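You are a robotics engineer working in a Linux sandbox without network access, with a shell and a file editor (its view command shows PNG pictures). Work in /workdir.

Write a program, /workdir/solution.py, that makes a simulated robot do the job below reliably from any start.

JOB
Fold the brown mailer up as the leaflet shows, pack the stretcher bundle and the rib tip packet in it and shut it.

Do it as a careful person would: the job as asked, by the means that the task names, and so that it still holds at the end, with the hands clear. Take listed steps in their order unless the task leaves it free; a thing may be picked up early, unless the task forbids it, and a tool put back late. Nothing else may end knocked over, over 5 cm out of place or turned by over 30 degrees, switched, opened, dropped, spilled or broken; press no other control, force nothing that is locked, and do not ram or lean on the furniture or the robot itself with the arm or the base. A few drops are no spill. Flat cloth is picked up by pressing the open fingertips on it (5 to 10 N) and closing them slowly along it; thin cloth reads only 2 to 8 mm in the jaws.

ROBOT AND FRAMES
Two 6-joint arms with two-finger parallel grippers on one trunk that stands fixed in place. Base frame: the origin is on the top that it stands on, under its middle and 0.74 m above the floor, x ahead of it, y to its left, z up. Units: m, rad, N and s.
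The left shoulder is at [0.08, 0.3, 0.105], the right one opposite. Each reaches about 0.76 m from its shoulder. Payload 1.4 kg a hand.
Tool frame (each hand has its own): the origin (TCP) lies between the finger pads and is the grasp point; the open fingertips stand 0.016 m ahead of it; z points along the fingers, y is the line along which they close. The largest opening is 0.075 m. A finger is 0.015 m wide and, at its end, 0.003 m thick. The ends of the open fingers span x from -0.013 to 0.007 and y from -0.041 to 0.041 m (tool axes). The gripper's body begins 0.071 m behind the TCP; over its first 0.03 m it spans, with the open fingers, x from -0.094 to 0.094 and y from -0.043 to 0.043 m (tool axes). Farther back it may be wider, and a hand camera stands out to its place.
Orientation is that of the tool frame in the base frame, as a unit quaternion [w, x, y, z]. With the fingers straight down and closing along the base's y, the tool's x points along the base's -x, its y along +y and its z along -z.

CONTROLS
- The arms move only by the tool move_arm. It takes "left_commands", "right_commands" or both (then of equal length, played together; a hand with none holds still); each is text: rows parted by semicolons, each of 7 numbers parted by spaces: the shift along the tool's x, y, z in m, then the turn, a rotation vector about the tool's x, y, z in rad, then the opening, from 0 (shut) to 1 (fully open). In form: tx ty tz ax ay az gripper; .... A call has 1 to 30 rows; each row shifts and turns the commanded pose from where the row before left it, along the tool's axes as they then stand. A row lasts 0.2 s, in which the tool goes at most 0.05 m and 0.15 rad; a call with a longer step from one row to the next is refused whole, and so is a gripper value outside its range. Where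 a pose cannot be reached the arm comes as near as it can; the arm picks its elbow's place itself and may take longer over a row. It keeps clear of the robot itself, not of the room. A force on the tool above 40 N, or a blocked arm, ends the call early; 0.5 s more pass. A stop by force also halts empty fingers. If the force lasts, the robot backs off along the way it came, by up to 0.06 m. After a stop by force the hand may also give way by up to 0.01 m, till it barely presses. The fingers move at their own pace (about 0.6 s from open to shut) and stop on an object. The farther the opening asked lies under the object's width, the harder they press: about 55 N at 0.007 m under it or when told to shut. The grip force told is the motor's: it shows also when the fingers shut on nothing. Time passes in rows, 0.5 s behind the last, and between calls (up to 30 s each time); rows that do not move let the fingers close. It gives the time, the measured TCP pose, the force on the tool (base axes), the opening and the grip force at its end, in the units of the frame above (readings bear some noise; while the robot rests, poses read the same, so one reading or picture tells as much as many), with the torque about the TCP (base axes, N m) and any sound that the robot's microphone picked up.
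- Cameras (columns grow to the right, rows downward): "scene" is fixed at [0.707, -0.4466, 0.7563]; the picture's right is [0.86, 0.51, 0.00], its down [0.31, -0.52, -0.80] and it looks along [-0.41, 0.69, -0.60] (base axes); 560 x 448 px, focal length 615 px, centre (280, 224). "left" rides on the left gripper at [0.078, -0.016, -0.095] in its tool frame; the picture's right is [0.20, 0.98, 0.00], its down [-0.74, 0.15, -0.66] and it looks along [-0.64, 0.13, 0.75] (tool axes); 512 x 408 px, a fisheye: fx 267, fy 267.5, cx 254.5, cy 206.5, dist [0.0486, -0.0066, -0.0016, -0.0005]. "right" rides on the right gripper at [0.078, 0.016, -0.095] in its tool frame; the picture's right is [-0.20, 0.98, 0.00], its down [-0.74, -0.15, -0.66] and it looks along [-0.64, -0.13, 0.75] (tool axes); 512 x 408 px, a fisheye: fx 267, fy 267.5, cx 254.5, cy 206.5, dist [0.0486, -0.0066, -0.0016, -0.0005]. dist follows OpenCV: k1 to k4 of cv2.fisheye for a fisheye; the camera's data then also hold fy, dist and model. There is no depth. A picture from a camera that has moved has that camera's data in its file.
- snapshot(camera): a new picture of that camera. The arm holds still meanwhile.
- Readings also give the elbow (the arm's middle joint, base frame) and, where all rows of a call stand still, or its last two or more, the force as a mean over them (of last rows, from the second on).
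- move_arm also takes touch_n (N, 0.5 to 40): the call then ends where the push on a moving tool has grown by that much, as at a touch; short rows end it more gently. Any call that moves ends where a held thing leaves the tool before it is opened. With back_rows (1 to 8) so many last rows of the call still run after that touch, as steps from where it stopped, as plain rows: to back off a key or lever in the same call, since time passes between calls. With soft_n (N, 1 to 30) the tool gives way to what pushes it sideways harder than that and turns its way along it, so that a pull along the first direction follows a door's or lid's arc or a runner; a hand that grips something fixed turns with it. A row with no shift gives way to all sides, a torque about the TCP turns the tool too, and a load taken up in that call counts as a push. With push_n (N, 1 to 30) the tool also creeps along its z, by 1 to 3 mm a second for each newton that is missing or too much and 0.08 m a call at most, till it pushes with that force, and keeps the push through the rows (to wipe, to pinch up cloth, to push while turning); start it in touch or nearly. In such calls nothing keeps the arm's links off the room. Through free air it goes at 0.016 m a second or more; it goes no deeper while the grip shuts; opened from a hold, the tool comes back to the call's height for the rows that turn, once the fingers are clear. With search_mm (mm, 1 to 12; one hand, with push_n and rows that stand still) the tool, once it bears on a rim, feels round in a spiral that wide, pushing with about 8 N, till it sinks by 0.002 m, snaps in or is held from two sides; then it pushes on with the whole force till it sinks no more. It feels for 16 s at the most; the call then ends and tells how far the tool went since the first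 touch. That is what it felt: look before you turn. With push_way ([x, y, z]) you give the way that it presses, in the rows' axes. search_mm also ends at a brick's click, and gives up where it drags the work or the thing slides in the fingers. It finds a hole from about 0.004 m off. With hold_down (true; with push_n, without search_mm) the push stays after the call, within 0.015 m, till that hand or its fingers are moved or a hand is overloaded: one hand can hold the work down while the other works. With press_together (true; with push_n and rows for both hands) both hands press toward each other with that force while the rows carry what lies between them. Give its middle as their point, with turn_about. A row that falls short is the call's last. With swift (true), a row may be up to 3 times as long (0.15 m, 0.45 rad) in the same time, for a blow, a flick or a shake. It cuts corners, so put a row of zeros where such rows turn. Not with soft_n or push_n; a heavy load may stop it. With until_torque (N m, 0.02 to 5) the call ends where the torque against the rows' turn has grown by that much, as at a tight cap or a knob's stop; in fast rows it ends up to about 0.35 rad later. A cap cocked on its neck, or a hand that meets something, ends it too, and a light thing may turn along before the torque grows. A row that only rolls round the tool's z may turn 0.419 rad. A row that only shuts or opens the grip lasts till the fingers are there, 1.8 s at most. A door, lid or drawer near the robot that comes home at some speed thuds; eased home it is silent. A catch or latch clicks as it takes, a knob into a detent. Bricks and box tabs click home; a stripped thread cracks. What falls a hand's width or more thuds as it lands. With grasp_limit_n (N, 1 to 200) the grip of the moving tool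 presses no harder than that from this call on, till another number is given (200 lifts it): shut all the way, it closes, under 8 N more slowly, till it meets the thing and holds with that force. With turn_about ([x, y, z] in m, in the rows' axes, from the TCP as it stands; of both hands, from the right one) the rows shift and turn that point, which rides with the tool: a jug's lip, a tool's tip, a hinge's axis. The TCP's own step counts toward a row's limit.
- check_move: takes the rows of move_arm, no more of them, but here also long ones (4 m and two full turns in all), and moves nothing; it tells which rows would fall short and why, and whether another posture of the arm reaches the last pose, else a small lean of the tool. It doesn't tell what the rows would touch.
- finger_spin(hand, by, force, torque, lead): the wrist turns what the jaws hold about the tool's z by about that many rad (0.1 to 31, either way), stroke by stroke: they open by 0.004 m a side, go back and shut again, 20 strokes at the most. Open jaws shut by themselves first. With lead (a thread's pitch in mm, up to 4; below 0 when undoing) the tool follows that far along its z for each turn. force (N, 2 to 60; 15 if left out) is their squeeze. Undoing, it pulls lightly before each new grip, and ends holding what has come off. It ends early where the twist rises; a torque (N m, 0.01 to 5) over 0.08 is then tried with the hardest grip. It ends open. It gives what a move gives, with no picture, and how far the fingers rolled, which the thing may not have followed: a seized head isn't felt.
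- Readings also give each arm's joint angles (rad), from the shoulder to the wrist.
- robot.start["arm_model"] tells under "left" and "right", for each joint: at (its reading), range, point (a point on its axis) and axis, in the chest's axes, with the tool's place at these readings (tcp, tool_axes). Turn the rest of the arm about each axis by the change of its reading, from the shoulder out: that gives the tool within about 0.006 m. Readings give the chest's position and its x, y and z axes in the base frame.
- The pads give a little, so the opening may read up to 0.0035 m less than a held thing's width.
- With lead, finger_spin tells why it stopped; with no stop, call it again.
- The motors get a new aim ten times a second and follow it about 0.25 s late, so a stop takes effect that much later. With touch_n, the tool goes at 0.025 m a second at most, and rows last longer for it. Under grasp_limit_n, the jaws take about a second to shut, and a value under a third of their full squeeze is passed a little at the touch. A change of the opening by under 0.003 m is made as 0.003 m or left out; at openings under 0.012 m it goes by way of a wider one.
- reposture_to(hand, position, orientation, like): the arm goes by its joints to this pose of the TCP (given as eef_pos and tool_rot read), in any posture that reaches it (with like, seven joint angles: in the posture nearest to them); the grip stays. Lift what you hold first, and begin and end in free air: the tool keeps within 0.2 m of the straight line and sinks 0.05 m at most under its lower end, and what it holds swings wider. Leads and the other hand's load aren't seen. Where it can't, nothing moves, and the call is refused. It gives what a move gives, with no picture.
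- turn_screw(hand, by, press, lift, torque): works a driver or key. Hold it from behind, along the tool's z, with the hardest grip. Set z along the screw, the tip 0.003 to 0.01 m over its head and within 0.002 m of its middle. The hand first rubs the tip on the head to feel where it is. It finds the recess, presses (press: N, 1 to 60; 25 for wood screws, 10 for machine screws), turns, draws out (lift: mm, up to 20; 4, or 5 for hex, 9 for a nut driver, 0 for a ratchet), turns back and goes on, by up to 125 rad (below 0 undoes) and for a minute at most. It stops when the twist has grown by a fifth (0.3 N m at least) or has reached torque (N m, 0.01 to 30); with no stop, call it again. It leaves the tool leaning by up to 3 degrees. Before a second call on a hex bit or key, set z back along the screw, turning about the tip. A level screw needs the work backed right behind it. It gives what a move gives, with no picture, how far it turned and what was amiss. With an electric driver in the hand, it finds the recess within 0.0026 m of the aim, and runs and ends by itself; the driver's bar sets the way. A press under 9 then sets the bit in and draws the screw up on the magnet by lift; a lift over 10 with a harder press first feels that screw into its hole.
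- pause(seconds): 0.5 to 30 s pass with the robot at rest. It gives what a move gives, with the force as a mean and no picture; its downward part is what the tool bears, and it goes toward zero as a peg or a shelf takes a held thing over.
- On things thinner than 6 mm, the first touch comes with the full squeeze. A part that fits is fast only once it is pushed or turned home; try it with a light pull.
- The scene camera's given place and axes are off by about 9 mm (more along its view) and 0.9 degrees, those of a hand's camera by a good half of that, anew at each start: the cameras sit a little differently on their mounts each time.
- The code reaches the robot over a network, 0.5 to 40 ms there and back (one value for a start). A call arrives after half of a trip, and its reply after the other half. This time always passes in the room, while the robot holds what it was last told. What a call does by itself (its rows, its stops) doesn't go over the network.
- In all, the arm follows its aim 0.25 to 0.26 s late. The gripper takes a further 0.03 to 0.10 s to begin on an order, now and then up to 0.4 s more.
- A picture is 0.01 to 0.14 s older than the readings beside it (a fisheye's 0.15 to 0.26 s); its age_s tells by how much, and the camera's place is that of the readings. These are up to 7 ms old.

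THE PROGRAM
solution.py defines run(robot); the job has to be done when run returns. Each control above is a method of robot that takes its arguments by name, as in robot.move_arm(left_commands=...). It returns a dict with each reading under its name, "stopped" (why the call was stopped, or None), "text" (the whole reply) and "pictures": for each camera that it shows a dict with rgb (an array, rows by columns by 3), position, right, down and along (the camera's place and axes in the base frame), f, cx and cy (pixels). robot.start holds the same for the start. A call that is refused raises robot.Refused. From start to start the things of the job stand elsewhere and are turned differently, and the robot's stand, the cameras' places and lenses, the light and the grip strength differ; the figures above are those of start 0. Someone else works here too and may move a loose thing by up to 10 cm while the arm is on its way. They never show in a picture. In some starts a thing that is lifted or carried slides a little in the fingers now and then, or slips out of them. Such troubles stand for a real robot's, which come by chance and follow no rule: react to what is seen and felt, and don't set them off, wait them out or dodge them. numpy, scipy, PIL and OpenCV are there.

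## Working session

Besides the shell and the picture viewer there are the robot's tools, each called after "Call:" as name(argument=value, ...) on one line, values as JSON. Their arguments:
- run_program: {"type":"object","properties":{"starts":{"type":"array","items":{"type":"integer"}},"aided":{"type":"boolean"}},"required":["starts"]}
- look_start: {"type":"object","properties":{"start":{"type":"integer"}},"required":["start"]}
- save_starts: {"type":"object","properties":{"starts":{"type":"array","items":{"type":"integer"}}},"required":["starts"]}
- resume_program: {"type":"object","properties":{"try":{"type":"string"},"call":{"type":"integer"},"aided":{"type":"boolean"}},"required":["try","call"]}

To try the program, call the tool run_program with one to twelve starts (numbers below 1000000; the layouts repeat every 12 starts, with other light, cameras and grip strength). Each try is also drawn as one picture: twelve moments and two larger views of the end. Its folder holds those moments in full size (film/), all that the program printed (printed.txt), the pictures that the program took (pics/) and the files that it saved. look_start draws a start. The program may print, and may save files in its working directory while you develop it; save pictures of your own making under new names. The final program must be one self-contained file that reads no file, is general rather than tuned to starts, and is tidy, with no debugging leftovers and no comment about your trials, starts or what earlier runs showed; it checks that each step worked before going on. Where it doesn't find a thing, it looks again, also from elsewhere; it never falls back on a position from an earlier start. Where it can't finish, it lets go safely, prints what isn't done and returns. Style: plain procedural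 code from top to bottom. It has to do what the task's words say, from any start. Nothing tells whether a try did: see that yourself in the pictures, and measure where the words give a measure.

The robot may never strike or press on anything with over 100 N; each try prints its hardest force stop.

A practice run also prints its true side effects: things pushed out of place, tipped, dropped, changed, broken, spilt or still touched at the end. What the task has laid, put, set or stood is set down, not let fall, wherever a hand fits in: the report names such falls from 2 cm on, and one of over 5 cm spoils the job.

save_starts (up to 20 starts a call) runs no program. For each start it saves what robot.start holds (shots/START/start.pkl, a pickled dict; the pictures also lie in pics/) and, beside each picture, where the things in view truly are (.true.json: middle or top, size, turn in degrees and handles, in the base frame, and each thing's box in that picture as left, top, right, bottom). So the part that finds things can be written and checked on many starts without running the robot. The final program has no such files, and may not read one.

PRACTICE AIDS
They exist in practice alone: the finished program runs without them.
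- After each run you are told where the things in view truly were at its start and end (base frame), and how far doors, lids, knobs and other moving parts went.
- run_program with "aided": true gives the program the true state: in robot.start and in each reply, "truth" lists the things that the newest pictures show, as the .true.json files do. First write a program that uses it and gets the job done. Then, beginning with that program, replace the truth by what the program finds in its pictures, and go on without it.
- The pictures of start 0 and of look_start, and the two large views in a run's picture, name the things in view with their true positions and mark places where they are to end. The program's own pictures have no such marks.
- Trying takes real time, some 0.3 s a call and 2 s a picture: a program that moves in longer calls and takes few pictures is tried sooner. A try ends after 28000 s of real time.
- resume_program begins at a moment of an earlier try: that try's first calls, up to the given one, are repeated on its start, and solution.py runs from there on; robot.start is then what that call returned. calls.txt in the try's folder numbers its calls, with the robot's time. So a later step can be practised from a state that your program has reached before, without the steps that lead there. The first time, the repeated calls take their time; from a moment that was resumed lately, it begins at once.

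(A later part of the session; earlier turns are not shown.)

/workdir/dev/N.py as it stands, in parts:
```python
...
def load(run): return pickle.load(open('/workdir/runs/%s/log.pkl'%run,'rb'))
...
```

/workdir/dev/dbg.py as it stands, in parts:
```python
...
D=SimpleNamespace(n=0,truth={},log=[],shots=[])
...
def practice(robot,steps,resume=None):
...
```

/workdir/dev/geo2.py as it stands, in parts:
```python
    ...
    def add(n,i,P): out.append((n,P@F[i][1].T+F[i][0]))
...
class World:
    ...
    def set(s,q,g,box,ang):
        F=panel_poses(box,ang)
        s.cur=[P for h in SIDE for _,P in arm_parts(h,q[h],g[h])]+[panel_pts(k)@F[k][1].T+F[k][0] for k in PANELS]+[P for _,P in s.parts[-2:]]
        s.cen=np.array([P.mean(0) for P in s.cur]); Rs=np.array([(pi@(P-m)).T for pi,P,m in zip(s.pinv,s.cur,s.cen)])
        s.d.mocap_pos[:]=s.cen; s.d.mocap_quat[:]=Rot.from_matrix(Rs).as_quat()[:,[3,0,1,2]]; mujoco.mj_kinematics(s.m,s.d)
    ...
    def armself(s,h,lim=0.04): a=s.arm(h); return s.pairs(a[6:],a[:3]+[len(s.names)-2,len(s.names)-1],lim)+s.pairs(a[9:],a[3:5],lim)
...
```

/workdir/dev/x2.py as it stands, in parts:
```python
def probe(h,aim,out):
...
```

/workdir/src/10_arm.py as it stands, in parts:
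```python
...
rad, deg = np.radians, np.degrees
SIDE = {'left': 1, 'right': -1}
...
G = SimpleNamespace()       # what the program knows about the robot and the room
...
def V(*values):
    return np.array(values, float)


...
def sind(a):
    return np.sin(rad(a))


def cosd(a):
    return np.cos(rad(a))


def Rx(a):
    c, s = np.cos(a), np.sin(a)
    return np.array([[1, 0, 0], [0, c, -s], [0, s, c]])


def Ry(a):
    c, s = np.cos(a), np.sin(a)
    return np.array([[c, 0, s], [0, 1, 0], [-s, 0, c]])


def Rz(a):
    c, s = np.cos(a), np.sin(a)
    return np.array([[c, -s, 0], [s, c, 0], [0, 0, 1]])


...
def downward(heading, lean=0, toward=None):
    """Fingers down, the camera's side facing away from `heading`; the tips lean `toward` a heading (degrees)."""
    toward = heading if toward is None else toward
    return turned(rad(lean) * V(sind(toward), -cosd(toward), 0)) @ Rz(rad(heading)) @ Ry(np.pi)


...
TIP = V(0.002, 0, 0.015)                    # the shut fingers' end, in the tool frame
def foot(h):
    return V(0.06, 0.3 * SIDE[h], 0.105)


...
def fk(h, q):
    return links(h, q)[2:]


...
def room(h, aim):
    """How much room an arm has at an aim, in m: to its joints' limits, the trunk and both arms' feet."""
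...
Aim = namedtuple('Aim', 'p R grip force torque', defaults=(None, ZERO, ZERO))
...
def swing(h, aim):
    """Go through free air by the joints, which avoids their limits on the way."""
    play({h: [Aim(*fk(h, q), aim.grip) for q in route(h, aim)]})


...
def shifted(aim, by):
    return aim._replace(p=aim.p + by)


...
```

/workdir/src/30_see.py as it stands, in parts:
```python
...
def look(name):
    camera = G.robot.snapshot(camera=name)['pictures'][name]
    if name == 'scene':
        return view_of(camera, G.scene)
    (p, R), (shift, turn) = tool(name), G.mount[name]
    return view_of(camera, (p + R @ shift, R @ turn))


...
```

```bash
cd /workdir && cat dev/dbg.py dev/N.py dev/mk dev/x1.py; echo ------; cat dev/geo2.py; cat dev/w7.py
```

```text
# ---- practice wrapper (never in the final program)
import pickle, traceback
D=SimpleNamespace(n=0,truth={},log=[],shots=[])
SHORT={'front':'fw','back':'bw','lid':'l','tuck':'lt','front ear':'fe','back ear':'be','outer':'ow','top':'wt','inner':'iw','wing':'lw'}
LONG={'front':'front wall','back':'back wall','lid':'lid','tuck':'tuck flap','front ear':'front ear','back ear':'back ear','outer':'outer wall','top':'wall top','inner':'inner wall','wing':'lid wing'}
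def tname(k):
    s,_,r=k.partition(' ')
    return 'brown mailer '+(OTHER[s]+' '+LONG[r] if s in SIDE else LONG.get(k,''))
def sname(k):
    s,_,r=k.partition(' '); return s[0].upper()+SHORT[r] if s in SIDE else SHORT[k]
def note(r):
    for t in r.get('truth') or []: D.truth[t['name']]=dict(t,n=D.n)
def strip(r): return {k:v for k,v in r.items() if k not in('pictures',)}
class Spy:
    def __init__(s,r): s.r=r; s.start=r.start; s.Refused=r.Refused; note(r.start)
    def __getattr__(s,name):
        def f(**k):
            D.n+=1; r=getattr(s.r,name)(**k); note(r)
            if name=='snapshot':
                c=k['camera']; D.shots.append(dict(n=D.n,name=c,camera=r['pictures'][c],truth=dict(D.truth),state=state(),tag=getattr(D,'tag','')))
            else:
                D.log.append(dict(n=D.n,name=name,r=strip(r),command=dict(getattr(G,'command',{})),truth=dict(D.truth)))
                for kk,v in r.items():
                    if v and ('reach' in kk or kk=='stopped' or 'sound' in kk or 'heard' in kk): print('  !',D.n,kk,str(v)[:160])
            return r
        return f
def state(): return pickle.loads(pickle.dumps({k:(strip(v) if k=='reply' else {h:tuple(a) for h,a in v.items()} if k=='aim' else v) for k,v in G.__dict__.items() if k!='robot'}))
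def true_box():
    m=D.truth['brown mailer']; R=Rz(rad(m['yaw']-90)); A=[];B=[]
    for k in ('front','back','lid','tuck','left outer','right outer','left top','right top','left inner','right inner'):
        t=D.truth.get(tname(k))
        if t and t.get('n')==m.get('n'): A.append(t['axis']); B.append(PANELS[k].axis)
    if m['tilt']>0 and len(A)>1 and np.linalg.matrix_rank(np.array(B))>1: R=Rotation.align_vectors(A,B)[0].as_matrix()
    p=V(*m['centre'])-R@V(0,0,0.0015)+getattr(G,'dbg_shift',0)
    if m['centre'][2]<0.0025: p[2]=0
    return p,R
def true_folds(): return {k:D.truth[tname(k)]['now'] for k in PANELS if k!='bottom' and tname(k) in D.truth}
def use_truth(): G.box=true_box(); G.folds=true_folds()
def st(tag='',*hands):
    s='%d %s'%(D.n,tag)
    if D.truth:
        c,B=true_box(); s+=' box %d,%d,%d th %.0f'%(*(1000*c).round(),heading_of(B))+(' pitch %.0f roll %.0f'%(-deg(B[2,0]),deg(B[2,1])) if B[2,2]<0.9998 else '')+' |'
        s+=' '.join('%s=%.0f%s'%(sname(k),a,'?'*(D.truth[tname(k)].get('n',0)<D.n)) for k,a in true_folds().items() if abs(a)>1.5 and not any(k.startswith(q) and 'wing' not in k for q in getattr(D,'quiet',())))
    for h in hands:
        p,R=tool(h); c,B=true_box() if D.truth else G.box; a=G.aim[h]
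        s+=' | %s tip %s err %s %.0fdeg w%.1f'%(h[0],(B.T@(p+R@TIP-c)*1000).round().astype(int),(B.T@(p-a.p)*1000).round().astype(int),deg(np.linalg.norm(turn_of(R@a.R.T))),1000*width(h))
    print(s)
def info():
    chk(); G.dbg_shift=(G.box[0]-true_box()[0])*[1,1,0]; print('edge',round(G.edge,3),G.first,[deg(G.offset[h]).round(1).tolist() for h in SIDE])
def chk():
    c,B=true_box(); print('   est err mm',((G.box[0]-c)*1000).round(1),'deg',deg(turn_of(G.box[1]@B.T)).round(1))
def practice(robot,steps,resume=None):
    robot=Spy(robot)
    try:
        if resume:
            s=pickle.load(open('/workdir/runs/%s.pkl'%resume,'rb')); D.n=s.pop('n'); D.truth={**s.pop('truth'),**D.truth}; G.heard=''; G.__dict__.update(s); G.robot=robot
            G.aim={h:Aim(*a) for h,a in G.aim.items()}
        else: wake(robot)
        for step in steps:
            D.tag=getattr(step,'__name__',''); step()
            pickle.dump(dict(state(),n=D.n,truth=D.truth),open('s%d.pkl'%D.n,'wb')); st('== '+D.tag+' done')
    except Exception: print(traceback.format_exc()[-700:]); st('FAILED','left','right')
    finally: pickle.dump(dict(log=D.log,shots=D.shots),open('log.pkl','wb'))

_observe=observe
def observe(*a,**k):
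    """vision, checked against the truth and then replaced by it"""
    try:
        _observe(*a,**k); c,B=true_box(); F=true_folds()
        print('   see: err',((G.box[0]-c)*1000).round().astype(int),deg(turn_of(G.box[1]@B.T)).round().astype(int),' '.join('%s%+.0f'%(sname(n),G.folds.get(n,0)-v) for n,v in F.items() if abs(G.folds.get(n,0)-v)>3))
    except Failed as e: print('   see failed',e)
    if getattr(D,'cheat',True): use_truth()
import glob,json,pickle
for _f in sorted(glob.glob('/workdir/src/[1-8]*.py'))+['/workdir/dev/dbg.py']: exec(compile(open(_f).read(),_f,'exec'))
def load(run): return pickle.load(open('/workdir/runs/%s/log.pkl'%run,'rb'))
def restore(s):
    G.__dict__.update(s['state']); G.aim={h:Aim(*a) for h,a in G.aim.items()}; D.truth=s['truth']; n=s['name']
    if n=='scene': return view_of(s['camera'],G.scene)
    (p,R),(sh,t)=tool(n),G.mount[n]; return view_of(s['camera'],(p+R@sh,R@t))
def overlay(view,box,folds,scale=1,col=(255,0,255),im=None):
    if im is None: im=cv2.resize(view.camera['rgb'],None,fx=scale,fy=scale,interpolation=cv2.INTER_CUBIC)
    for k,(p,R) in panel_poses(box,folds).items():
        o=PANELS[k].outline; pts=np.vstack([np.linspace(a,b,12) for a,b in zip(o,np.roll(o,-1,0))])
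        uv=(project(view,np.column_stack([pts,np.full(len(pts),CARD/2)])@R.T+p)+0.5)*scale-0.5
        for a,b in zip(uv[:-1],uv[1:]):
            if max(np.abs(a).max(),np.abs(b).max())<700*scale: cv2.line(im,tuple((a*16).astype(int)),tuple((b*16).astype(int)),col,1,cv2.LINE_AA,4)
    return im
def sheet(ims,cols,path='/workdir/pics/m.png',size=None):
    H,W=size or ims[0].shape[:2]; ims=[cv2.resize(i,(W,H),interpolation=cv2.INTER_AREA) for i in ims]
    ims=ims+[ims[0]*0+255]*(-len(ims)%cols); cv2.imwrite(path,np.vstack([np.hstack(ims[i:i+cols]) for i in range(0,len(ims),cols)])[...,::-1])
#!/bin/bash
# practice build: src + dbg + experiment file
cd /workdir; cat src/[1-8]*.py dev/dbg.py "$@" > solution.py; python3 -m py_compile solution.py
def wedge(h,L,t,d=36):
    w=2*d*sind((180-t)/2)+3
    return on_lid_back(h,L,w,max(-28,L+t/2-90),0,105-d)
def lower():
    h='right'
    first = shifted(on_lid_back(h, 0, 56, -30, reach=84), -0.004 * G.box[1][:, 0])
    swing(h, shifted(first, 0.04 * Z)); go(h, first, step=0.015); st('on',h)
    for L,t in ((3,100),(8,115),(20,118),(35,118),(50,118),(58,118),(66,118)):
        go(h,wedge(h,L,t),step=0.008); st('wedge %d %d'%(L,t),h)
    look('scene')
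def finish():
    h,g='right','left'
    use_truth()
    for L in (66,70,74,78,82):
        go(h,wedge(h,66,118)._replace(force=-(L-62)/2*Z),step=0.008); st('more %d'%L,h)
        if true_folds()['lid']>63: break
    swing(g, shifted(on_lid_top(g, 68), 0.04 * Z))
    go(g, on_lid_top(g, 68,2), step=0.01)
    st('held', h, g)
    for opening, tilt, lid in ((44, 25, 67), (52, 12, 65), (68, 0, 58)):
        go(h, on_lid_back(h, lid, opening, tilt, 0, 69), step=0.02)
        st('open %d' % opening, h, g)
    go(h, shifted(G.aim[h], 0.05 * Z), step=0.02)
    swing(h, parked(h))
    st('alone', g)
    for lid, push in ((80, 2), (90, 4), (90, 12)):
        go(g, on_lid_top(g, lid, push), step=0.006)
        st('top %d %d' % (lid, push), g)
    go(g, on_lid_top(g, 90), shifted(on_lid_top(g, 90), 0.06 * Z), step=0.008)
    st('off', g)
    G.reply = G.robot.pause(seconds=10)
    look('scene')
    st('off', g)
def run(robot): practice(robot,[finish],'059_start5/s330')
D.quiet=['right','left']
------
from N import *
import mujoco
from scipy.spatial import ConvexHull
Rot=Rotation
def frames(h,q):
    s=SIDE[h]; P,A,p,R=links(h,q); R1=Rz(-s*q[0]); R2=R1@Ry(q[1]); R3=R2@Ry(q[2]); R4=R3@Ry(q[3])
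    return [(P[1],R2),(P[2],R3),(P[3],R4),(P[4],R4),(p,R)]
def box_pts(x,y,z): return np.array([(a,b,c) for a in x for b in y for c in z],float)
def cyl_pts(ax,c,r,l0,l1,n=10):
    a=np.arange(n)*2*np.pi/n; e=np.eye(3); u,v=e[(ax+1)%3],e[(ax+2)%3]
    return np.vstack([np.array(c)+l*e[ax]+r*(np.cos(a)[:,None]*u+np.sin(a)[:,None]*v) for l in (l0,l1)])
def finger_parts(sg,w):
    def slab(prof):
        th=lambda z:np.interp(z,[-0.071,-0.058,-0.014,0.016],[0.023,0.023,0.0066,0.002])
        return np.array([(x,sg*(w/2+t),z) for x,z in prof for t in (0,th(z))])
    return [slab([(0.007,0.0155),(-0.004,0.0155),(-0.013,0.007),(-0.029,-0.014),(0.007,-0.014)]),
            slab([(0.007,-0.014),(-0.029,-0.014),(-0.06,-0.04),(-0.06,-0.071),(0.007,-0.071),(0.007,-0.058)]),
            slab([(-0.06,-0.04),(-0.094,-0.052),(-0.094,-0.071),(-0.06,-0.071)])]
def arm_parts(h,q,g):
    s=SIDE[h]; F=frames(h,q); out=[('base',cyl_pts(2,(0.06,0.3*s,0),0.036,0,0.07))]
    def add(n,i,P): out.append((n,P@F[i][1].T+F[i][0]))
    add('sh',0,cyl_pts(1,(0,0,0),0.036,-0.035,0.035))
    add('upper',0,box_pts((-0.028,0.028),(-0.028,0.028),(0.02,0.25)))
    add('elbow',1,cyl_pts(1,(0,0,0),0.036,-0.035,0.035))
    add('elbow',1,np.vstack([box_pts((-0.03,0.03),(-0.03,0.03),(0,)),box_pts((-0.085,-0.035),(-0.03,0.03),(0.03,0.07))]))
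    add('fore',1,box_pts((-0.085,-0.035),(-0.025,0.025),(0.05,0.22)))
    add('j4',2,cyl_pts(1,(0,0,0),0.031,-0.034,0.034))
    add('l4',2,np.vstack([box_pts((-0.028,0.028),(-0.034,0.034),(0,)),box_pts((-0.05,0.0),(-0.03,0.03),(0.04,))]))
    add('j5',2,cyl_pts(0,(0,0,WRIST),0.031,-0.098,-0.035))
    add('j6',4,cyl_pts(2,(-0.044,0,0),0.031,-0.2,-0.095))
    add('plate',4,box_pts((-0.094,0.009),(-0.043,0.043),(-0.1,-0.071)))
    add('cam',4,box_pts((0.072,0.097),(-0.016*s-0.011,-0.016*s+0.011),(-0.117,-0.093)))
    add('stick',4,np.vstack([box_pts((0.075,),(-0.016*s-0.005,-0.016*s+0.005),(-0.11,-0.1)),box_pts((-0.015,),(-0.005,0.005),(-0.118,-0.108))]))
    for sg in (1,-1):
        for i,P in enumerate(finger_parts(sg,g*0.075)): add('f%d%s'%(i,'+' if sg>0 else '-'),4,P)
    return out
Q0=V(0,0.4,1.3,1.4,np.pi/2,0)
def panel_pts(k):
    poly=PANELS[k].outline; return np.vstack([np.column_stack([poly,np.full(len(poly),z)]) for z in (0,CARD)])
class World:
    def __init__(s):
        s.parts=[(h[0].upper()+'.'+n,P) for h in SIDE for n,P in arm_parts(h,Q0,0)]+[(k,panel_pts(k)) for k in PANELS]
        s.parts+=[('trunk',cyl_pts(2,(0,0,0),0.048,0,0.075)),('pole',cyl_pts(2,(0,0,0),0.022,0.07,0.8))]
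        x='<mujoco><asset>'+''.join('<mesh name="m%d" vertex="%s"/>'%(i,' '.join(map(str,(P-P.mean(0)).ravel()))) for i,(n,P) in enumerate(s.parts))+'</asset><worldbody>'
        x+=''.join('<body mocap="true"><geom type="mesh" mesh="m%d"/></body>'%i for i in range(len(s.parts)))+'</worldbody></mujoco>'
        s.m=mujoco.MjModel.from_xml_string(x); s.d=mujoco.MjData(s.m); s.names=[n for n,_ in s.parts]
        s.na=len(arm_parts('left',Q0,0)); s.cur=[P for _,P in s.parts]; s.rad=np.array([np.linalg.norm(P-P.mean(0),axis=1).max() for P in s.cur])
        s.pinv=[np.linalg.pinv(P-P.mean(0)) for P in s.cur]; s.edge=0.33
    def set(s,q,g,box,ang):
        F=panel_poses(box,ang)
        s.cur=[P for h in SIDE for _,P in arm_parts(h,q[h],g[h])]+[panel_pts(k)@F[k][1].T+F[k][0] for k in PANELS]+[P for _,P in s.parts[-2:]]
        s.cen=np.array([P.mean(0) for P in s.cur]); Rs=np.array([(pi@(P-m)).T for pi,P,m in zip(s.pinv,s.cur,s.cen)])
        s.d.mocap_pos[:]=s.cen; s.d.mocap_quat[:]=Rot.from_matrix(Rs).as_quat()[:,[3,0,1,2]]; mujoco.mj_kinematics(s.m,s.d)
    def pairs(s,A,B,lim):
        out=[]; A=np.array(A);B=np.array(B)
        near=np.linalg.norm(s.cen[A][:,None]-s.cen[B][None],axis=2)-s.rad[A][:,None]-s.rad[B][None]<lim
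        for i,j in zip(*np.nonzero(near)):
            d=mujoco.mj_geomDistance(s.m,s.d,int(A[i]),int(B[j]),lim,None)
            if d<lim: out.append((round(d*1000),s.names[A[i]],s.names[B[j]]))
        return sorted(out)
    def arm(s,h): o=0 if h=='left' else s.na; return list(range(o,o+s.na))
    def armarm(s,lim=0.06): return s.pairs(s.arm('left'),s.arm('right'),lim)
    def armself(s,h,lim=0.04): a=s.arm(h); return s.pairs(a[6:],a[:3]+[len(s.names)-2,len(s.names)-1],lim)+s.pairs(a[9:],a[3:5],lim)
    def armbox(s,h,lim=0.01): return s.pairs(s.arm(h)[1:],range(2*s.na,2*s.na+len(PANELS)),lim)
    def armtable(s,h):
        return sorted((round(P[P[:,0]<s.edge,2].min()*1000),s.names[i]) for i in s.arm(h)[1:] for P in [s.cur[i]] if (P[:,0]<s.edge).any())
    def draw(s,az,el,c=(0.25,0,0.08),size=420,span=0.6,label=''):
        f=V(np.cos(rad(az))*np.cos(rad(el)),np.sin(rad(az))*np.cos(rad(el)),-np.sin(rad(el))); r=unit(np.cross(f,V(0,0,1))); d=np.cross(f,r); M=np.column_stack([r,d,f])
        im=np.full((size,size,3),255,np.uint8); Z=np.full((size,size),1e9); k=size/span
        tb=box_pts((-0.2,s.edge),(-0.45,0.75),(-0.02,-0.0005))
        for n,P in list(zip(s.names,s.cur))+[('table',tb)]:
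            col=V(*((90,110,200) if n[:2]=='L.' else (200,100,100) if n[:2]=='R.' else (120,170,120) if n=='table' else (130,130,130) if n in('trunk','pole') else (215,170,100)))
            X=(P-c)@M*k+[size/2,size/2,0]; H=ConvexHull(X)
            for t,e in zip(H.simplices,H.equations):
                if e[2]>=-1e-3: continue
                T=X[t]; x0,y0=np.clip(np.floor(T[:,:2].min(0)).astype(int),0,size); x1,y1=np.clip(np.ceil(T[:,:2].max(0)).astype(int)+1,0,size)
                if x1<=x0 or y1<=y0: continue
                m=np.zeros((y1-y0,x1-x0),np.uint8); cv2.fillConvexPoly(m,((T[:,:2]-[x0,y0])*16).astype(np.int32),1,8,4)
                yy,xx=np.mgrid[y0:y1,x0:x1]; z=np.clip(-(e[0]*xx+e[1]*yy+e[3])/e[2],T[:,2].min(),T[:,2].max()); w=(m>0)&(z<Z[y0:y1,x0:x1])
                Z[y0:y1,x0:x1][w]=z[w]; im[y0:y1,x0:x1][w]=np.clip(col*(0.65+0.45*np.dot(e[:3],unit(V(-0.4,-0.5,-0.75)))),0,255)
        im[np.abs(cv2.Laplacian(np.minimum(Z,1e4),-1))>4]//=2
        cv2.putText(im,label,(4,14),0,0.45,(0,0,0),1); return im
    def pose(s,aims,box,folds,grips=None):
        A={h:aims.get(h,parked(h)) for h in SIDE}
        s.set({h:ik(h,A[h].p,A[h].R)[0] for h in SIDE},{h:(A[h].grip or 0) for h in SIDE},box,folds); return s
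    def report(s,h,skip=(),lim=0.012):
        seen={}
        for d,a,b in s.armbox(h,lim):
            if b not in skip: seen.setdefault(b,'%s/%s %d'%(a[2:],sname(b) if b!='bottom' else 'base',d))
        t=s.armtable(h)[0]
        return ' '.join(seen.values())+(' table %s %d'%(t[1][2:],t[0]) if t[0]<12 else '')
def jm(h,a):
    q,m=ik(h,a.p,a.R); d=np.minimum(q-JOINT_LOW,JOINT_HIGH-q); return 'J%d:%d/r%d'%(d.argmin()+1,deg(m),1000*room(h,a))
from geo2 import *
W=World()
h='right'; g='left'; G.first='right'; G.edge=0.295; W.edge=0.3
F0={'front':90,'back':90}
for s in SIDE: F0.update({s+' front ear':90,s+' back ear':90,s+' outer':90,s+' top':85,s+' inner':95})
G.folds=F0
if __name__=='__main__':
  for x in (0.24,0.27,0.30):
    for y in (0,0.04,0.08):
        out=[]
        for th in (-10,0,10,20):
            G.box=placed(h,x,y,th); T=tuck_way(h); Wh=wing_way(h); Wg=wing_way(g); C=[wedging(h,L,112) for L in (0,30,50,68)]
            out.append('th%d hold%d t%d wh%d wg%d c%d'%(th,1000*min(room(g,on_lid(g)),room(g,backed(on_lid(g),0.09))),1000*min(room(h,a) for a in T),1000*min(room(h,a) for a in Wh),1000*min(room(g,a) for a in Wg),1000*min(room(h,a) for a in C)))
        print(x,y,' | '.join(out))
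```

```bash
cd /workdir && ls shots/5 shots/5/pics && python3 -c "
import json
d=json.load(open('shots/5/pics/'+[f for f in __import__('os').listdir('shots/5/pics') if 'scene' in f and 'true' in f][0]))
for t in d['things']:
    if 'mailer ' not in t['name']: print(t)
print([k for k in d])
"
python3 - <<'E'
import cv2,glob,numpy as np
ims=[cv2.imread(glob.glob('/workdir/shots/%d/pics/*scene.png'%i)[0]) for i in range(12)]
cv2.imwrite('/workdir/pics/m.png',np.vstack([np.hstack([cv2.resize(i,(500,400)) for i in ims[k:k+4]]) for k in (0,4,8)]))
E
```

```text
shots/5:
pics
start.pkl

shots/5/pics:
000_left.json
000_left.png
000_left.true.json
000_right.json
000_right.png
000_right.true.json
000_scene.json
000_scene.png
000_scene.true.json
{'name': 'brown mailer', 'centre': [0.166, 0.118, 0.002], 'size': [0.201, 0.108, 0.003], 'yaw': 87.0, 'tilt': 0, 'foot_top_z': [0.0, 0.003], 'box': [179, 267, 283, 327]}
{'name': 'stretcher bundle', 'centre': [0.071, 0.634, 0.018], 'size': [0.144, 0.022, 0.018], 'yaw': 77.0, 'tilt': 0, 'foot_top_z': [0.009, 0.027], 'box': [327, 188, 373, 207]}
{'name': 'rib tip packet', 'centre': [0.034, 0.496, 0.019], 'size': [0.07, 0.045, 0.019], 'yaw': -12.0, 'tilt': 0, 'foot_top_z': [0.009, 0.028], 'box': [292, 199, 321, 219]}
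['time_s', 'things']
```

View /workdir/pics/m.png

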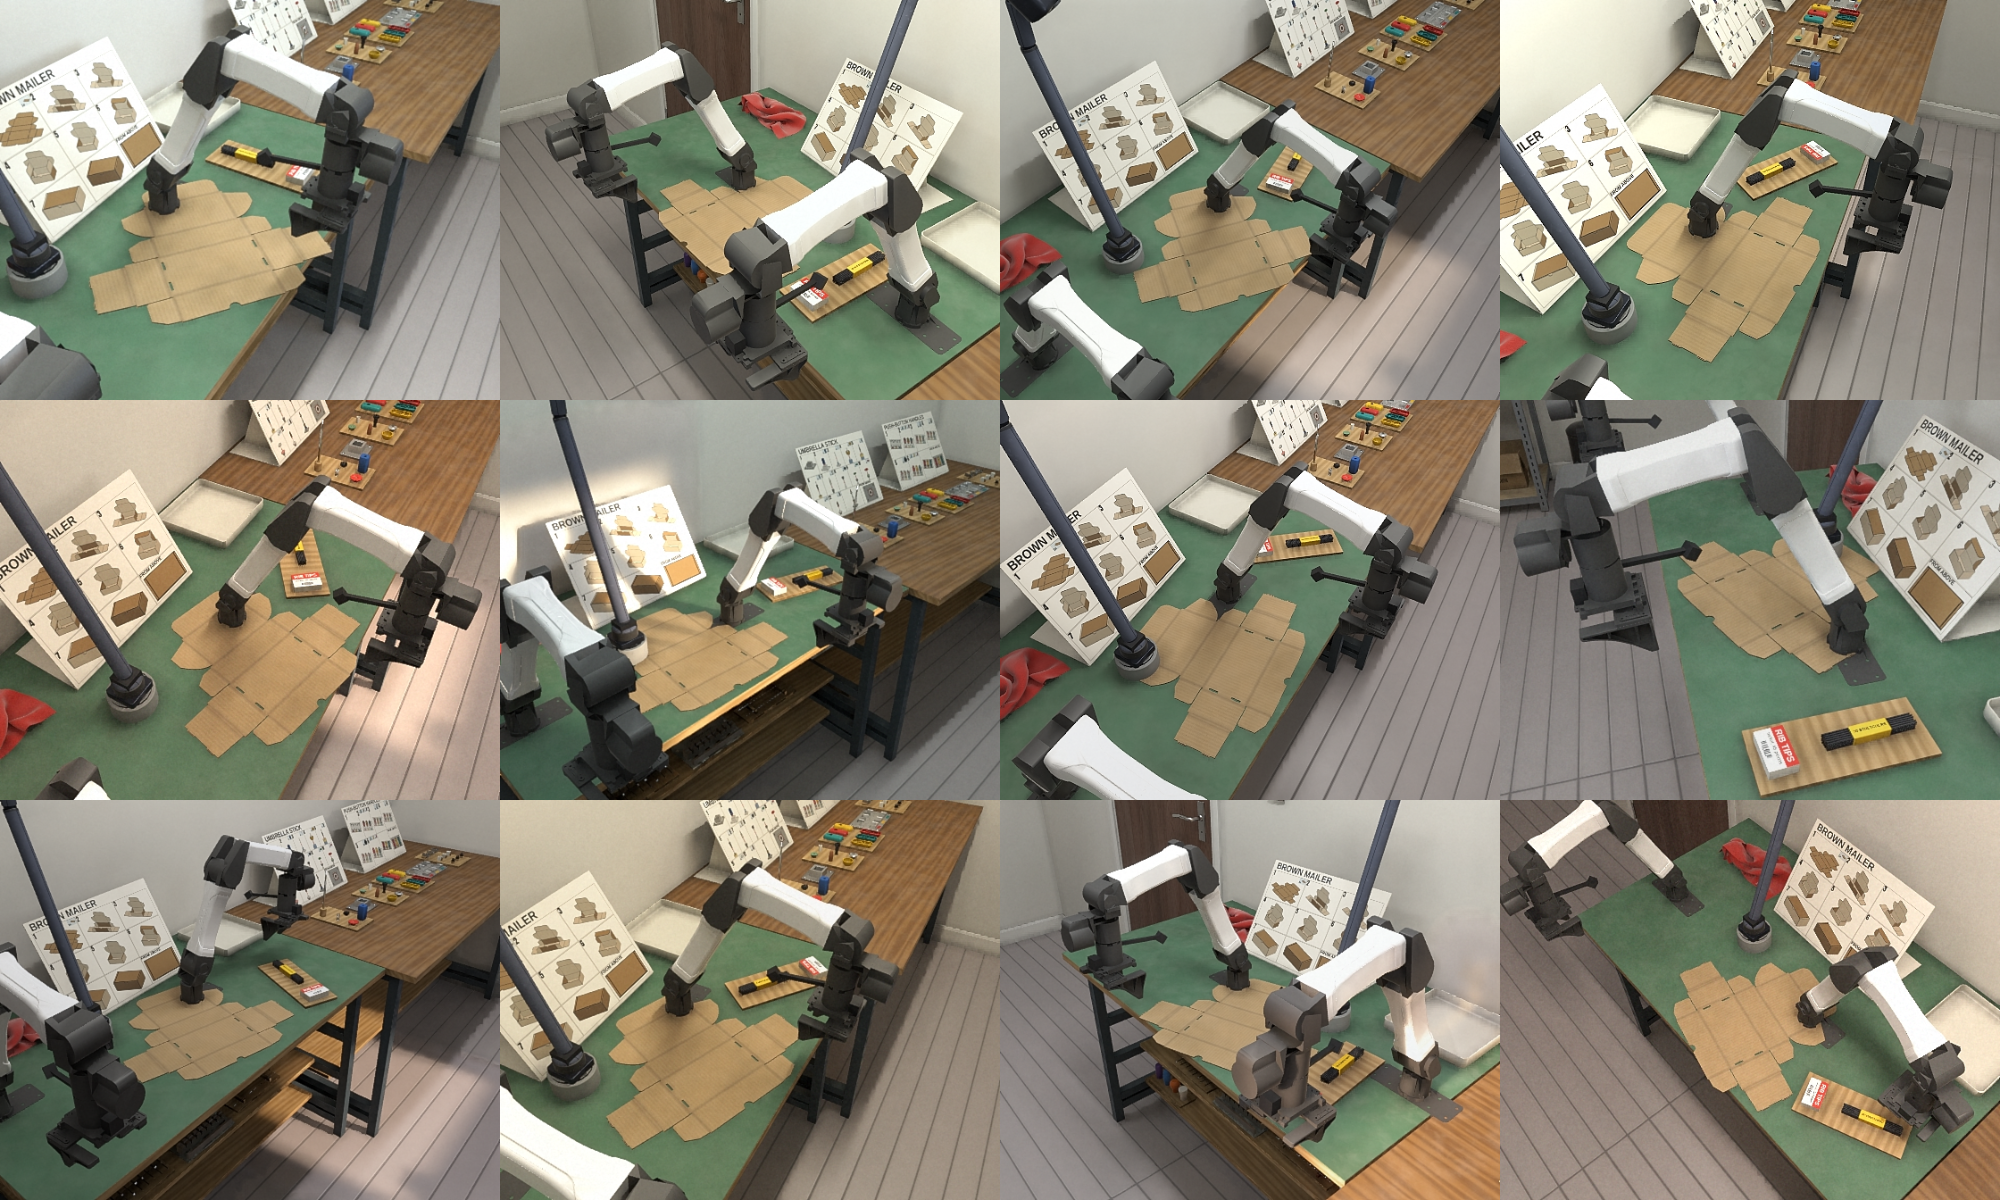

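```bash
cd /workdir/dev && cat > y1.py <<'E'
from geo2 import *
W=World()
SZ={'stretcher bundle':V(0.144,0.022,0.018),'rib tip packet':V(0.07,0.045,0.019)}
def goods(n):
    d=json.load(open('/workdir/shots/%d/pics/000_scene.true.json'%n))['things']
    return {t['name']:(V(*t['centre']),Rz(rad(t['yaw']))) for t in d if t['name'] in SZ}
def grip_on(pose,pitch,along,lean=0):
    c,B=pose; R=B@Rx(rad(lean))@Ry(rad(180-pitch))
    return Aim(c+B@V(along,0,-0.007)-R@TIP,R,0.6)
if __name__=='__main__':
  for n in range(12):
    g=goods(n)
    if n==10: g['rib tip packet']=(V(.267,.168,.019),Rz(rad(99)))
    for name,(c,B) in g.items():
        out=[]
        for h in SIDE:
            res=[]
            for flip in (0,180):
                for pitch in (-20,-10,0,10,20,30):
                    for along in ((-0.03,-0.015,0,0.015,0.03) if 'bundle' in name else (0,)):
                        a=grip_on((c,B@Rz(rad(flip))),pitch,along)
                        res.append((round(1000*min(room(h,a),room(h,shifted(a,0.07*Z)))),flip,pitch,round(along*1000)))
            res.sort(reverse=True)
            out.append('%s best %s; p10..20,a0: %s'%(h[0],res[0],max(r for r in res if r[2] in(10,20) and r[3]==0)))
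        print(n,name[:3],' | '.join(out))
E
python3 y1.py; python3 -c "
from N import *
print(Ry(rad(180-20))[:,2], Ry(rad(180-20))[:,0])"
```

```text
0 str l best (110, 180, 20, 30); p10..20,a0: (99, 180, 20, 0) | r best (-1727, 0, -20, -15); p10..20,a0: (-1794, 180, 20, 0)
0 rib l best (137, 0, 20, 0); p10..20,a0: (137, 0, 20, 0) | r best (-1187, 180, -20, 0); p10..20,a0: (-1712, 0, 20, 0)
1 str l best (37, 0, -20, 30); p10..20,a0: (13, 180, 10, 0) | r best (23, 0, -20, -30); p10..20,a0: (-4, 180, 20, 0)
1 rib l best (53, 180, -10, 0); p10..20,a0: (32, 180, 10, 0) | r best (106, 0, 30, 0); p10..20,a0: (91, 0, 20, 0)
2 str l best (115, 0, 20, 30); p10..20,a0: (104, 0, 10, 0) | r best (-1182, 180, -20, 30); p10..20,a0: (-1879, 0, 20, 0)
2 rib l best (35, 0, -20, 0); p10..20,a0: (19, 0, 10, 0) | r best (-1055, 180, -20, 0); p10..20,a0: (-1233, 0, 20, 0)
3 str l best (79, 180, 0, 30); p10..20,a0: (35, 180, 10, 0) | r best (-905, 0, -20, 30); p10..20,a0: (-1497, 180, 20, 0)
3 rib l best (67, 180, -20, 0); p10..20,a0: (61, 0, 20, 0) | r best (-2213, 180, -20, 0); p10..20,a0: (-2448, 0, 20, 0)
4 str l best (123, 0, 20, 30); p10..20,a0: (111, 0, 10, 0) | r best (-1312, 180, -20, 30); p10..20,a0: (-1878, 0, 20, 0)
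4 rib l best (39, 0, -10, 0); p10..20,a0: (4, 0, 10, 0) | r best (-899, 180, -20, 0); p10..20,a0: (-1247, 0, 20, 0)
5 str l best (131, 0, 20, 30); p10..20,a0: (115, 0, 10, 0) | r best (-1322, 180, -20, 30); p10..20,a0: (-2064, 0, 20, 0)
5 rib l best (66, 180, -10, 0); p10..20,a0: (58, 180, 10, 0) | r best (-1313, 0, -20, 0); p10..20,a0: (-1430, 180, 20, 0)
6 str l best (124, 0, 20, 30); p10..20,a0: (114, 0, 10, 0) | r best (-1389, 180, -20, 30); p10..20,a0: (-1935, 0, 20, 0)
6 rib l best (47, 180, -10, 0); p10..20,a0: (26, 180, 10, 0) | r best (-976, 0, -20, 0); p10..20,a0: (-1343, 180, 20, 0)
7 str l best (82, 180, 0, 30); p10..20,a0: (70, 180, 10, 0) | r best (-1466, 0, -20, -30); p10..20,a0: (-1519, 180, 20, 0)
7 rib l best (106, 0, 10, 0); p10..20,a0: (106, 0, 10, 0) | r best (-919, 180, -20, 0); p10..20,a0: (-1417, 0, 20, 0)
8 str l best (94, 0, -20, -30); p10..20,a0: (83, 180, 10, 0) | r best (-1886, 180, -20, 30); p10..20,a0: (-1996, 0, 20, 0)
8 rib l best (139, 0, 20, 0); p10..20,a0: (139, 0, 20, 0) | r best (-1087, 180, -20, 0); p10..20,a0: (-1631, 0, 20, 0)
9 str l best (58, 180, 0, 30); p10..20,a0: (9, 180, 10, 0) | r best (-598, 0, -20, 30); p10..20,a0: (-1174, 180, 20, 0)
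9 rib l best (72, 0, -20, 0); p10..20,a0: (67, 180, 20, 0) | r best (-1966, 180, -20, 0); p10..20,a0: (-2142, 0, 20, 0)
10 str l best (42, 180, -20, 30); p10..20,a0: (21, 180, 10, 0) | r best (34, 0, -20, 30); p10..20,a0: (10, 180, 10, 0)
10 rib l best (83, 180, 0, 0); p10..20,a0: (77, 180, 10, 0) | r best (139, 0, 30, 0); p10..20,a0: (4, 0, 20, 0)
11 str l best (142, 0, 20, 30); p10..20,a0: (126, 0, 20, 0) | r best (-1302, 180, -20, 30); p10..20,a0: (-1930, 0, 20, 0)
11 rib l best (49, 0, -10, 0); p10..20,a0: (22, 0, 10, 0) | r best (-977, 180, -20, 0); p10..20,a0: (-1272, 0, 20, 0)
[ 0.34202014  0.         -0.93969262] [-0.93969262  0.         -0.34202014]
```

```bash
cd /workdir && grep -l check_move dev/*.py; cat dev/body.py | head -40; grep -h -A12 check_move dev/u*.py | head -60; grep -l "check_move" runs/*/calls.txt
```

```text
dev/x2.py
def box_pts(x,y,z): return np.array([(a,b,c) for a in x for b in y for c in z],float)
def cyl_pts(ax,c,r,l0,l1,n=10):
    a=np.arange(n)*2*np.pi/n; e=np.eye(3); u,v=e[(ax+1)%3],e[(ax+2)%3]
    return np.vstack([np.array(c)+l*e[ax]+r*(np.cos(a)[:,None]*u+np.sin(a)[:,None]*v) for l in (l0,l1)])
def finger_parts(sg,w):
    def slab(prof):
        th=lambda z:np.interp(z,[-0.071,-0.058,-0.014,0.016],[0.023,0.023,0.0066,0.002])
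        return np.array([(x,sg*(w/2+t),z) for x,z in prof for t in (0,th(z))])
    return [slab([(0.007,0.0155),(-0.004,0.0155),(-0.013,0.007),(-0.029,-0.014),(0.007,-0.014)]),
            slab([(0.007,-0.014),(-0.029,-0.014),(-0.06,-0.04),(-0.06,-0.071),(0.007,-0.071),(0.007,-0.058)]),
            slab([(-0.06,-0.04),(-0.094,-0.052),(-0.094,-0.071),(-0.06,-0.071)])]
def arm_parts(h,q,g):
    s=SIDE[h]; F=fk(h,q,True); out=[('base',cyl_pts(2,(0.06,0.3*s,0),0.036,0,0.07))]
    def add(n,i,P): out.append((n,P@F[i][1].T+F[i][0]))
    add('sh',0,cyl_pts(1,(0,0,0),0.036,-0.035,0.035))
    add('upper',0,box_pts((-0.028,0.028),(-0.028,0.028),(0.02,0.25)))
    add('elbow',1,cyl_pts(1,(0,0,0),0.036,-0.035,0.035))
    add('elbow',1,np.vstack([box_pts((-0.03,0.03),(-0.03,0.03),(0,)),box_pts((-0.085,-0.035),(-0.03,0.03),(0.03,0.07))]))
    add('fore',1,box_pts((-0.085,-0.035),(-0.025,0.025),(0.05,0.22)))
    add('j4',2,cyl_pts(1,(0,0,0),0.031,-0.034,0.034))
    add('l4',2,np.vstack([box_pts((-0.028,0.028),(-0.034,0.034),(0,)),box_pts((-0.05,0.0),(-0.03,0.03),(0.04,))]))
    add('j5',2,cyl_pts(0,(0,0,L4),0.031,-0.098,-0.035))
    add('j6',4,cyl_pts(2,(-OX,0,0),0.031,-0.2,-0.095))
    add('plate',4,box_pts((-0.094,0.009),(-0.043,0.043),(-0.1,-0.071)))
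    add('cam',4,box_pts((0.072,0.097),(-0.016*s-0.011,-0.016*s+0.011),(-0.117,-0.093)))
    add('stick',4,np.vstack([box_pts((0.075,),(-0.016*s-0.005,-0.016*s+0.005),(-0.11,-0.1)),box_pts((-0.015,),(-0.005,0.005),(-0.118,-0.108))]))
    for sg in (1,-1):
        for i,P in enumerate(finger_parts(sg,g*0.075)): add('f%d%s'%(i,'+' if sg>0 else '-'),4,P)
    return out
runs/003_start5/calls.txt
runs/020_start5/calls.txt
```

```bash
cd /workdir && cat dev/x2.py; ls runs/020_start5; python3 - <<'E'
import pickle,glob
for f in glob.glob('/workdir/runs/020_start5/*.pkl'):
    d=pickle.load(open(f,'rb')); print(f,type(d),len(d))
    if isinstance(d,list):
        seen=set()
        for x in d:
            s=str(x[-1] if isinstance(x,(list,tuple)) else x)[:400]
            k=''.join(c for c in s if not c.isdigit())[:120]
            if k not in seen and len(seen)<8: seen.add(k); print(s)
E
```

```text
def probe(h,aim,out):
    a,b=ik(h,*G.command[h])[0],ik(h,aim.p,aim.R)[0]
    p,R=G.command[h]; rows=[]; qs=[]
    for i in range(30):
        q=a+(b-a)*(1-(1-(i+1)/30)**1.6); p2,R2=fk(h,q); qs.append(q)
        rows.append(' '.join('%.6f'%v for v in [*R.T@(p2-p),*turn_of(R.T@R2),G.grip[h]])); p,R=p2,R2
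    try: r=G.robot.r.check_move(**{h+'_commands':';'.join(rows)})
    except Exception as e: out.append(dict(h=h,qs=qs,text='EXC '+str(e))); return
    out.append(dict(h=h,qs=qs,text=r['text'],other=ik(OTHER[h],*G.command[OTHER[h]])[0]))
def run(robot):
    def body():
        rnd=np.random.default_rng(1); out=[]
        def rand(h,lo,hi):
            while 1:
                aim=Aim(rnd.uniform(lo,hi),downward(rnd.uniform(0,360),rnd.uniform(0,70),rnd.uniform(0,360)))
                if ik(h,aim.p,aim.R)[1]>0.08: return aim
        for i in range(160): probe('left',rand('left',(0.0,0.0,0.0),(0.17,0.4,0.15)),out)
        for k in range(5):
            while 1:
                a=rand('right',(0.22,0.0,0.09),(0.3,0.15,0.14))
                if room('right',a)>0.04 and apart(G.aim['left'],a)>0.08: break
            swing('right',a)
            for i in range(30): probe('left',rand('left',a.p-0.04,a.p+0.04),out)
            swing('right',parked('right'))
        pickle.dump(out,open('probe.pkl','wb')); print(out[0]['text'][:600])
    practice(robot,[body])
calls.txt
film
film.png
log.pkl
pics
printed.txt
probe.pkl
s14.pkl
solution.py
/workdir/runs/020_start5/s14.pkl <class 'dict'> 10
/workdir/runs/020_start5/probe.pkl <class 'list'> 310
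{'h': 'left', 'qs': [array([-0.84219796,  0.18281443,  1.62701475,  1.34621162,  1.58497056,
       -0.11333864]), array([-0.81327957,  0.15278403,  1.68425316,  1.33315586,  1.5988545 ,
       -0.1398012 ]), array([-0.78497436,  0.12339038,  1.74027791,  1.32037694,  1.61244405,
       -0.16570264]), array([-0.75729132,  0.09464283,  1.79507119,  1.3078789 ,  1.62573489,
       -0.19103476]), arr
{'h': 'left', 'qs': [array([-0.85459694,  0.15558613,  1.61918582,  1.3590981 ,  1.56386148,
       -0.01830202]), array([-0.8378236 ,  0.09888506,  1.66875563,  1.3586649 ,  1.55706866,
        0.04832572]), array([-0.82140591,  0.04338627,  1.71727437,  1.35824089,  1.55041987,
        0.1135407 ]), array([-0.8053491 , -0.01089262,  1.76472664,  1.35782621,  1.54391722,
        0.17732222]), arr
{'h': 'left', 'qs': [array([-0.7276687 ,  0.19550557,  1.60079828,  1.33409081,  1.60901804,
       -0.06207393]), array([-0.5865666 ,  0.17790639,  1.63235713,  1.30916248,  1.64645697,
       -0.03832166]), array([-0.44845639,  0.16068038,  1.66324681,  1.28476272,  1.68310206,
       -0.01507303]), array([-0.31338193,  0.14383301,  1.69345752,  1.26089929,  1.71894167,
        0.00766459]), arr
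{'h': 'left', 'qs': [array([-0.74016349,  0.15422794,  1.6177984 ,  1.33667005,  1.57290131,
       -0.15962881]), array([-0.61130029,  0.0961965 ,  1.66600922,  1.31426814,  1.57496319,
       -0.23143351]), array([-0.48516947,  0.03939554,  1.71319778,  1.29234123,  1.57698134,
       -0.30171568]), array([-0.36181109, -0.0161569 ,  1.75934911,  1.27089629,  1.57895514,
       -0.370453  ]), arr
{'h': 'left', 'qs': [array([-0.75942122,  0.1402817 ,  1.62676577,  1.33921669,  1.59831908,
       -0.01712837]), array([-0.64942134,  0.06858964,  1.68376031,  1.31930925,  1.62527816,
        0.05064898]), array([-5.41753881e-01, -1.58228262e-03,  1.73954634e+00,  1.29982393e+00,
        1.65166562e+00,  1.16989188e-01]), array([-0.43645301, -0.07021178,  1.79410616,  1.2807669 ,  1.67747306,
 
{'h': 'left', 'qs': [array([-0.77056956,  0.21301683,  1.5891497 ,  1.35400488,  1.56207266,
       -0.02592114]), array([-0.67148972,  0.21257029,  1.60929853,  1.34858279,  1.55352765,
        0.03324351]), array([-0.57451074,  0.21213322,  1.62902013,  1.34327565,  1.54516383,
        0.09115365]), array([-0.47966342,  0.21170575,  1.64830824,  1.33808518,  1.53698385,
        0.14779089]), arr
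{'h': 'left', 'qs': [array([-0.76307292,  0.19542056,  1.62002037,  1.36008795,  1.54372795,
       -0.11946319]), array([-0.65664997,  0.17773812,  1.67040765,  1.36062433,  1.51721393,
       -0.15192485]), array([-0.55248358,  0.16043061,  1.71972652,  1.36114934,  1.49126211,
       -0.18369821]), array([-0.45060683,  0.14350353,  1.76796134,  1.36166281,  1.46588073,
       -0.21477317]), arr
{'h': 'left', 'qs': [array([-0.78650453,  0.18702541,  1.61684498,  1.32532211,  1.55961195,
       -0.01696929]), array([-0.70303331,  0.16111976,  1.6641219 ,  1.29180466,  1.54865664,
        0.05096387]), array([-0.62133199,  0.1357634 ,  1.71039637,  1.25899791,  1.53793361,
        0.1174566 ]), array([-0.54142652,  0.11096439,  1.75565369,  1.22691226,  1.52744628,
        0.18248778]), arr
/workdir/runs/020_start5/log.pkl <class 'dict'> 2
```

```bash
cd /workdir/dev && cat > y2.py <<'E'
from geo2 import *
W=World()
d=pickle.load(open('/workdir/runs/020_start5/probe.pkl','rb'))
seen=set()
for x in d:
    k=''.join(c for c in x['text'] if not c.isdigit())[:90]
    if k not in seen and len(seen)<6: seen.add(k); print(repr(x['text'][:330]))
# first failing row vs room and exact model
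rows=[]
for x in d[:160]:
    m=re.search(r'[Rr]ows? (\d+)',x['text'])
    fail=m and 'body' in x['text']
    k=int(m[1])-1 if fail else None
    def info(q):
        W.set({'left':q,'right':x['other']},{'left':1,'right':1},(V(2,2,0),np.eye(3)),{})
        s=W.armself('left',0.1); return round(1000*room('left',Aim(*fk('left',q)))),s[0] if s else None
    if fail: rows.append(('F',)+info(x['qs'][k])+info(x['qs'][max(k-1,0)])[:1])
    elif not m: rows.append(('ok',)+min((info(q) for q in x['qs'][::3]+x['qs'][-1:]),key=lambda r:r[0]))
F=sorted([r for r in rows if r[0]=='F'],key=lambda r:-r[1]); O=sorted([r for r in rows if r[0]=='ok'],key=lambda r:r[1])
print(len(F),len(O)); print(F[:25]); print(O[:25])
E
python3 y2.py
```

```text
"left hand would fall short: row 21, 22, 23, 24, 25, 26, 27, 28 (row 21: the arm would meet the robot's body; short by 0.007 m and 0.035 rad; no clear posture reaches the last pose from here)"
"left hand would fall short: row 21, 22, 23, 24, 25, 26, 28 (row 21: the arm would meet the robot's body; short by 0.004 m and 0.017 rad; no clear posture reaches the last pose from here)"
"left hand would fall short: row 28, 29, 30 (row 28: the arm would meet the robot's body; short by 0.008 m and 0.035 rad; no clear posture reaches the last pose from here; it does with the tool turned by [0.0, 0.244, -0.105] rad about the base axes)"
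'every row is in reach'
"left hand would fall short: row 19, 20, 21, 22, 23, 24, 25, 26, 27, 28, 29 (row 19: the arm would meet the robot's body; short by 0.013 m and 0.07 rad; no clear posture reaches the last pose from here)"
"left hand would fall short: row 21, 22, 23, 24, 25, 26, 27, 28, 29, 30 (row 21: the arm would meet the robot's body; short by 0.01 m and 0.122 rad; no clear posture reaches the last pose from here)"
95 65
[('F', 26, (52, 'L.f0+', 'L.sh'), 33), ('F', 19, (36, 'L.f1+', 'L.sh'), 25), ('F', 16, (29, 'L.f1-', 'L.sh'), 26), ('F', 16, (62, 'L.f0-', 'L.sh'), 23), ('F', 15, (-2, 'L.f2-', 'trunk'), 24), ('F', 14, (28, 'L.f1+', 'L.sh'), 23), ('F', 13, (0, 'L.plate', 'L.upper'), 21), ('F', 12, (0, 'L.f1-', 'L.upper'), 23), ('F', 11, (0, 'L.f0-', 'L.base'), 16), ('F', 4, (25, 'L.f2+', 'L.sh'), 12), ('F', 3, (0, 'L.j6', 'L.sh'), 8), ('F', 0, (-5, 'L.f2-', 'trunk'), 26), ('F', -4, (25, 'L.cam', 'L.upper'), -2), ('F', -5, (-3, 'L.f2-', 'trunk'), 9), ('F', -6, (8, 'L.f1-', 'L.sh'), -3), ('F', -7, (21, 'L.cam', 'L.upper'), -1), ('F', -7, (-5, 'L.plate', 'trunk'), 10), ('F', -8, (0, 'L.stick', 'L.upper'), 2), ('F', -10, (9, 'L.f1-', 'L.sh'), -8), ('F', -12, (-7, 'L.f2-', 'trunk'), 18), ('F', -12, (5, 'L.f1+', 'L.sh'), -6), ('F', -16, (0, 'L.f0+', 'L.sh'), -9), ('F', -16, (15, 'L.j5', 'pole'), -13), ('F', -16, (6, 'L.f1+', 'L.sh'), -10), ('F', -18, (3, 'L.f1+', 'L.sh'), -13)]
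[('ok', -120, (9, 'L.f1+', 'L.sh')), ('ok', -116, (6, 'L.f2+', 'L.sh')), ('ok', -84, (54, 'L.f0-', 'trunk')), ('ok', -79, (0, 'L.f2+', 'pole')), ('ok', -74, (11, 'L.cam', 'L.upper')), ('ok', -59, (69, 'L.j6', 'L.sh')), ('ok', -48, (-17, 'L.j5', 'pole')), ('ok', -48, (-14, 'L.cam', 'pole')), ('ok', -46, (-21, 'L.j5', 'pole')), ('ok', -45, (-13, 'L.j5', 'pole')), ('ok', -43, (17, 'L.cam', 'L.sh')), ('ok', -43, (-12, 'L.j5', 'pole')), ('ok', -42, (22, 'L.f1-', 'L.sh')), ('ok', -41, (0, 'L.l4', 'pole')), ('ok', -39, (19, 'L.cam', 'L.sh')), ('ok', -37, (15, 'L.cam', 'L.sh')), ('ok', -37, (-6, 'L.j5', 'pole')), ('ok', -37, (13, 'L.f0+', 'L.base')), ('ok', -35, (0, 'L.j5', 'pole')), ('ok', -32, (-2, 'L.j5', 'pole')), ('ok', -32, (25, 'L.cam', 'L.upper')), ('ok', -30, (4, 'L.j5', 'pole')), ('ok', -26, (0, 'L.stick', 'L.upper')), ('ok', -25, (0, 'L.f1+', 'L.upper')), ('ok', -23, (-7, 'L.cam', 'pole'))]
```

```bash
cd /workdir && cat > dev/x1.py <<'E'
def grip_on(pose,pitch,along,lean=0):
    c,B=pose; R=B@Rx(rad(lean))@Ry(rad(180-pitch))
    return Aim(c+B@V(along,0,-0.007)-R@TIP,R,1.0)
def pics():
    G.edge=0.42
    look('scene')
    for a in (95,55,15,-50):
        swing('left',Aim(foot('left')*[1,1,0]+V(0.25*cosd(a),0.25*sind(a),0.15),downward(a,5)))
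        G.reply=G.robot.pause(seconds=0.5); look('left')
        if a==15: look('scene')
    for name in ('rib tip packet','stretcher bundle'):
        t=D.truth[name]; c,B=V(*t['centre']),Rz(rad(t['yaw']))
        a=max((shifted(grip_on((c,B@Rz(rad(f))),p,0),0.07*Z) for f in (0,180) for p in (0,10,20)),key=lambda a:room('left',a))
        swing('left',a); G.reply=G.robot.pause(seconds=0.5); look('left')
        print(name,D.truth[name]['centre'],t['centre'])
def run(robot):
    global st
    st=lambda *a:None
    practice(robot,[pics])
E
dev/mk dev/x1.py
```

```text
(no output)
```

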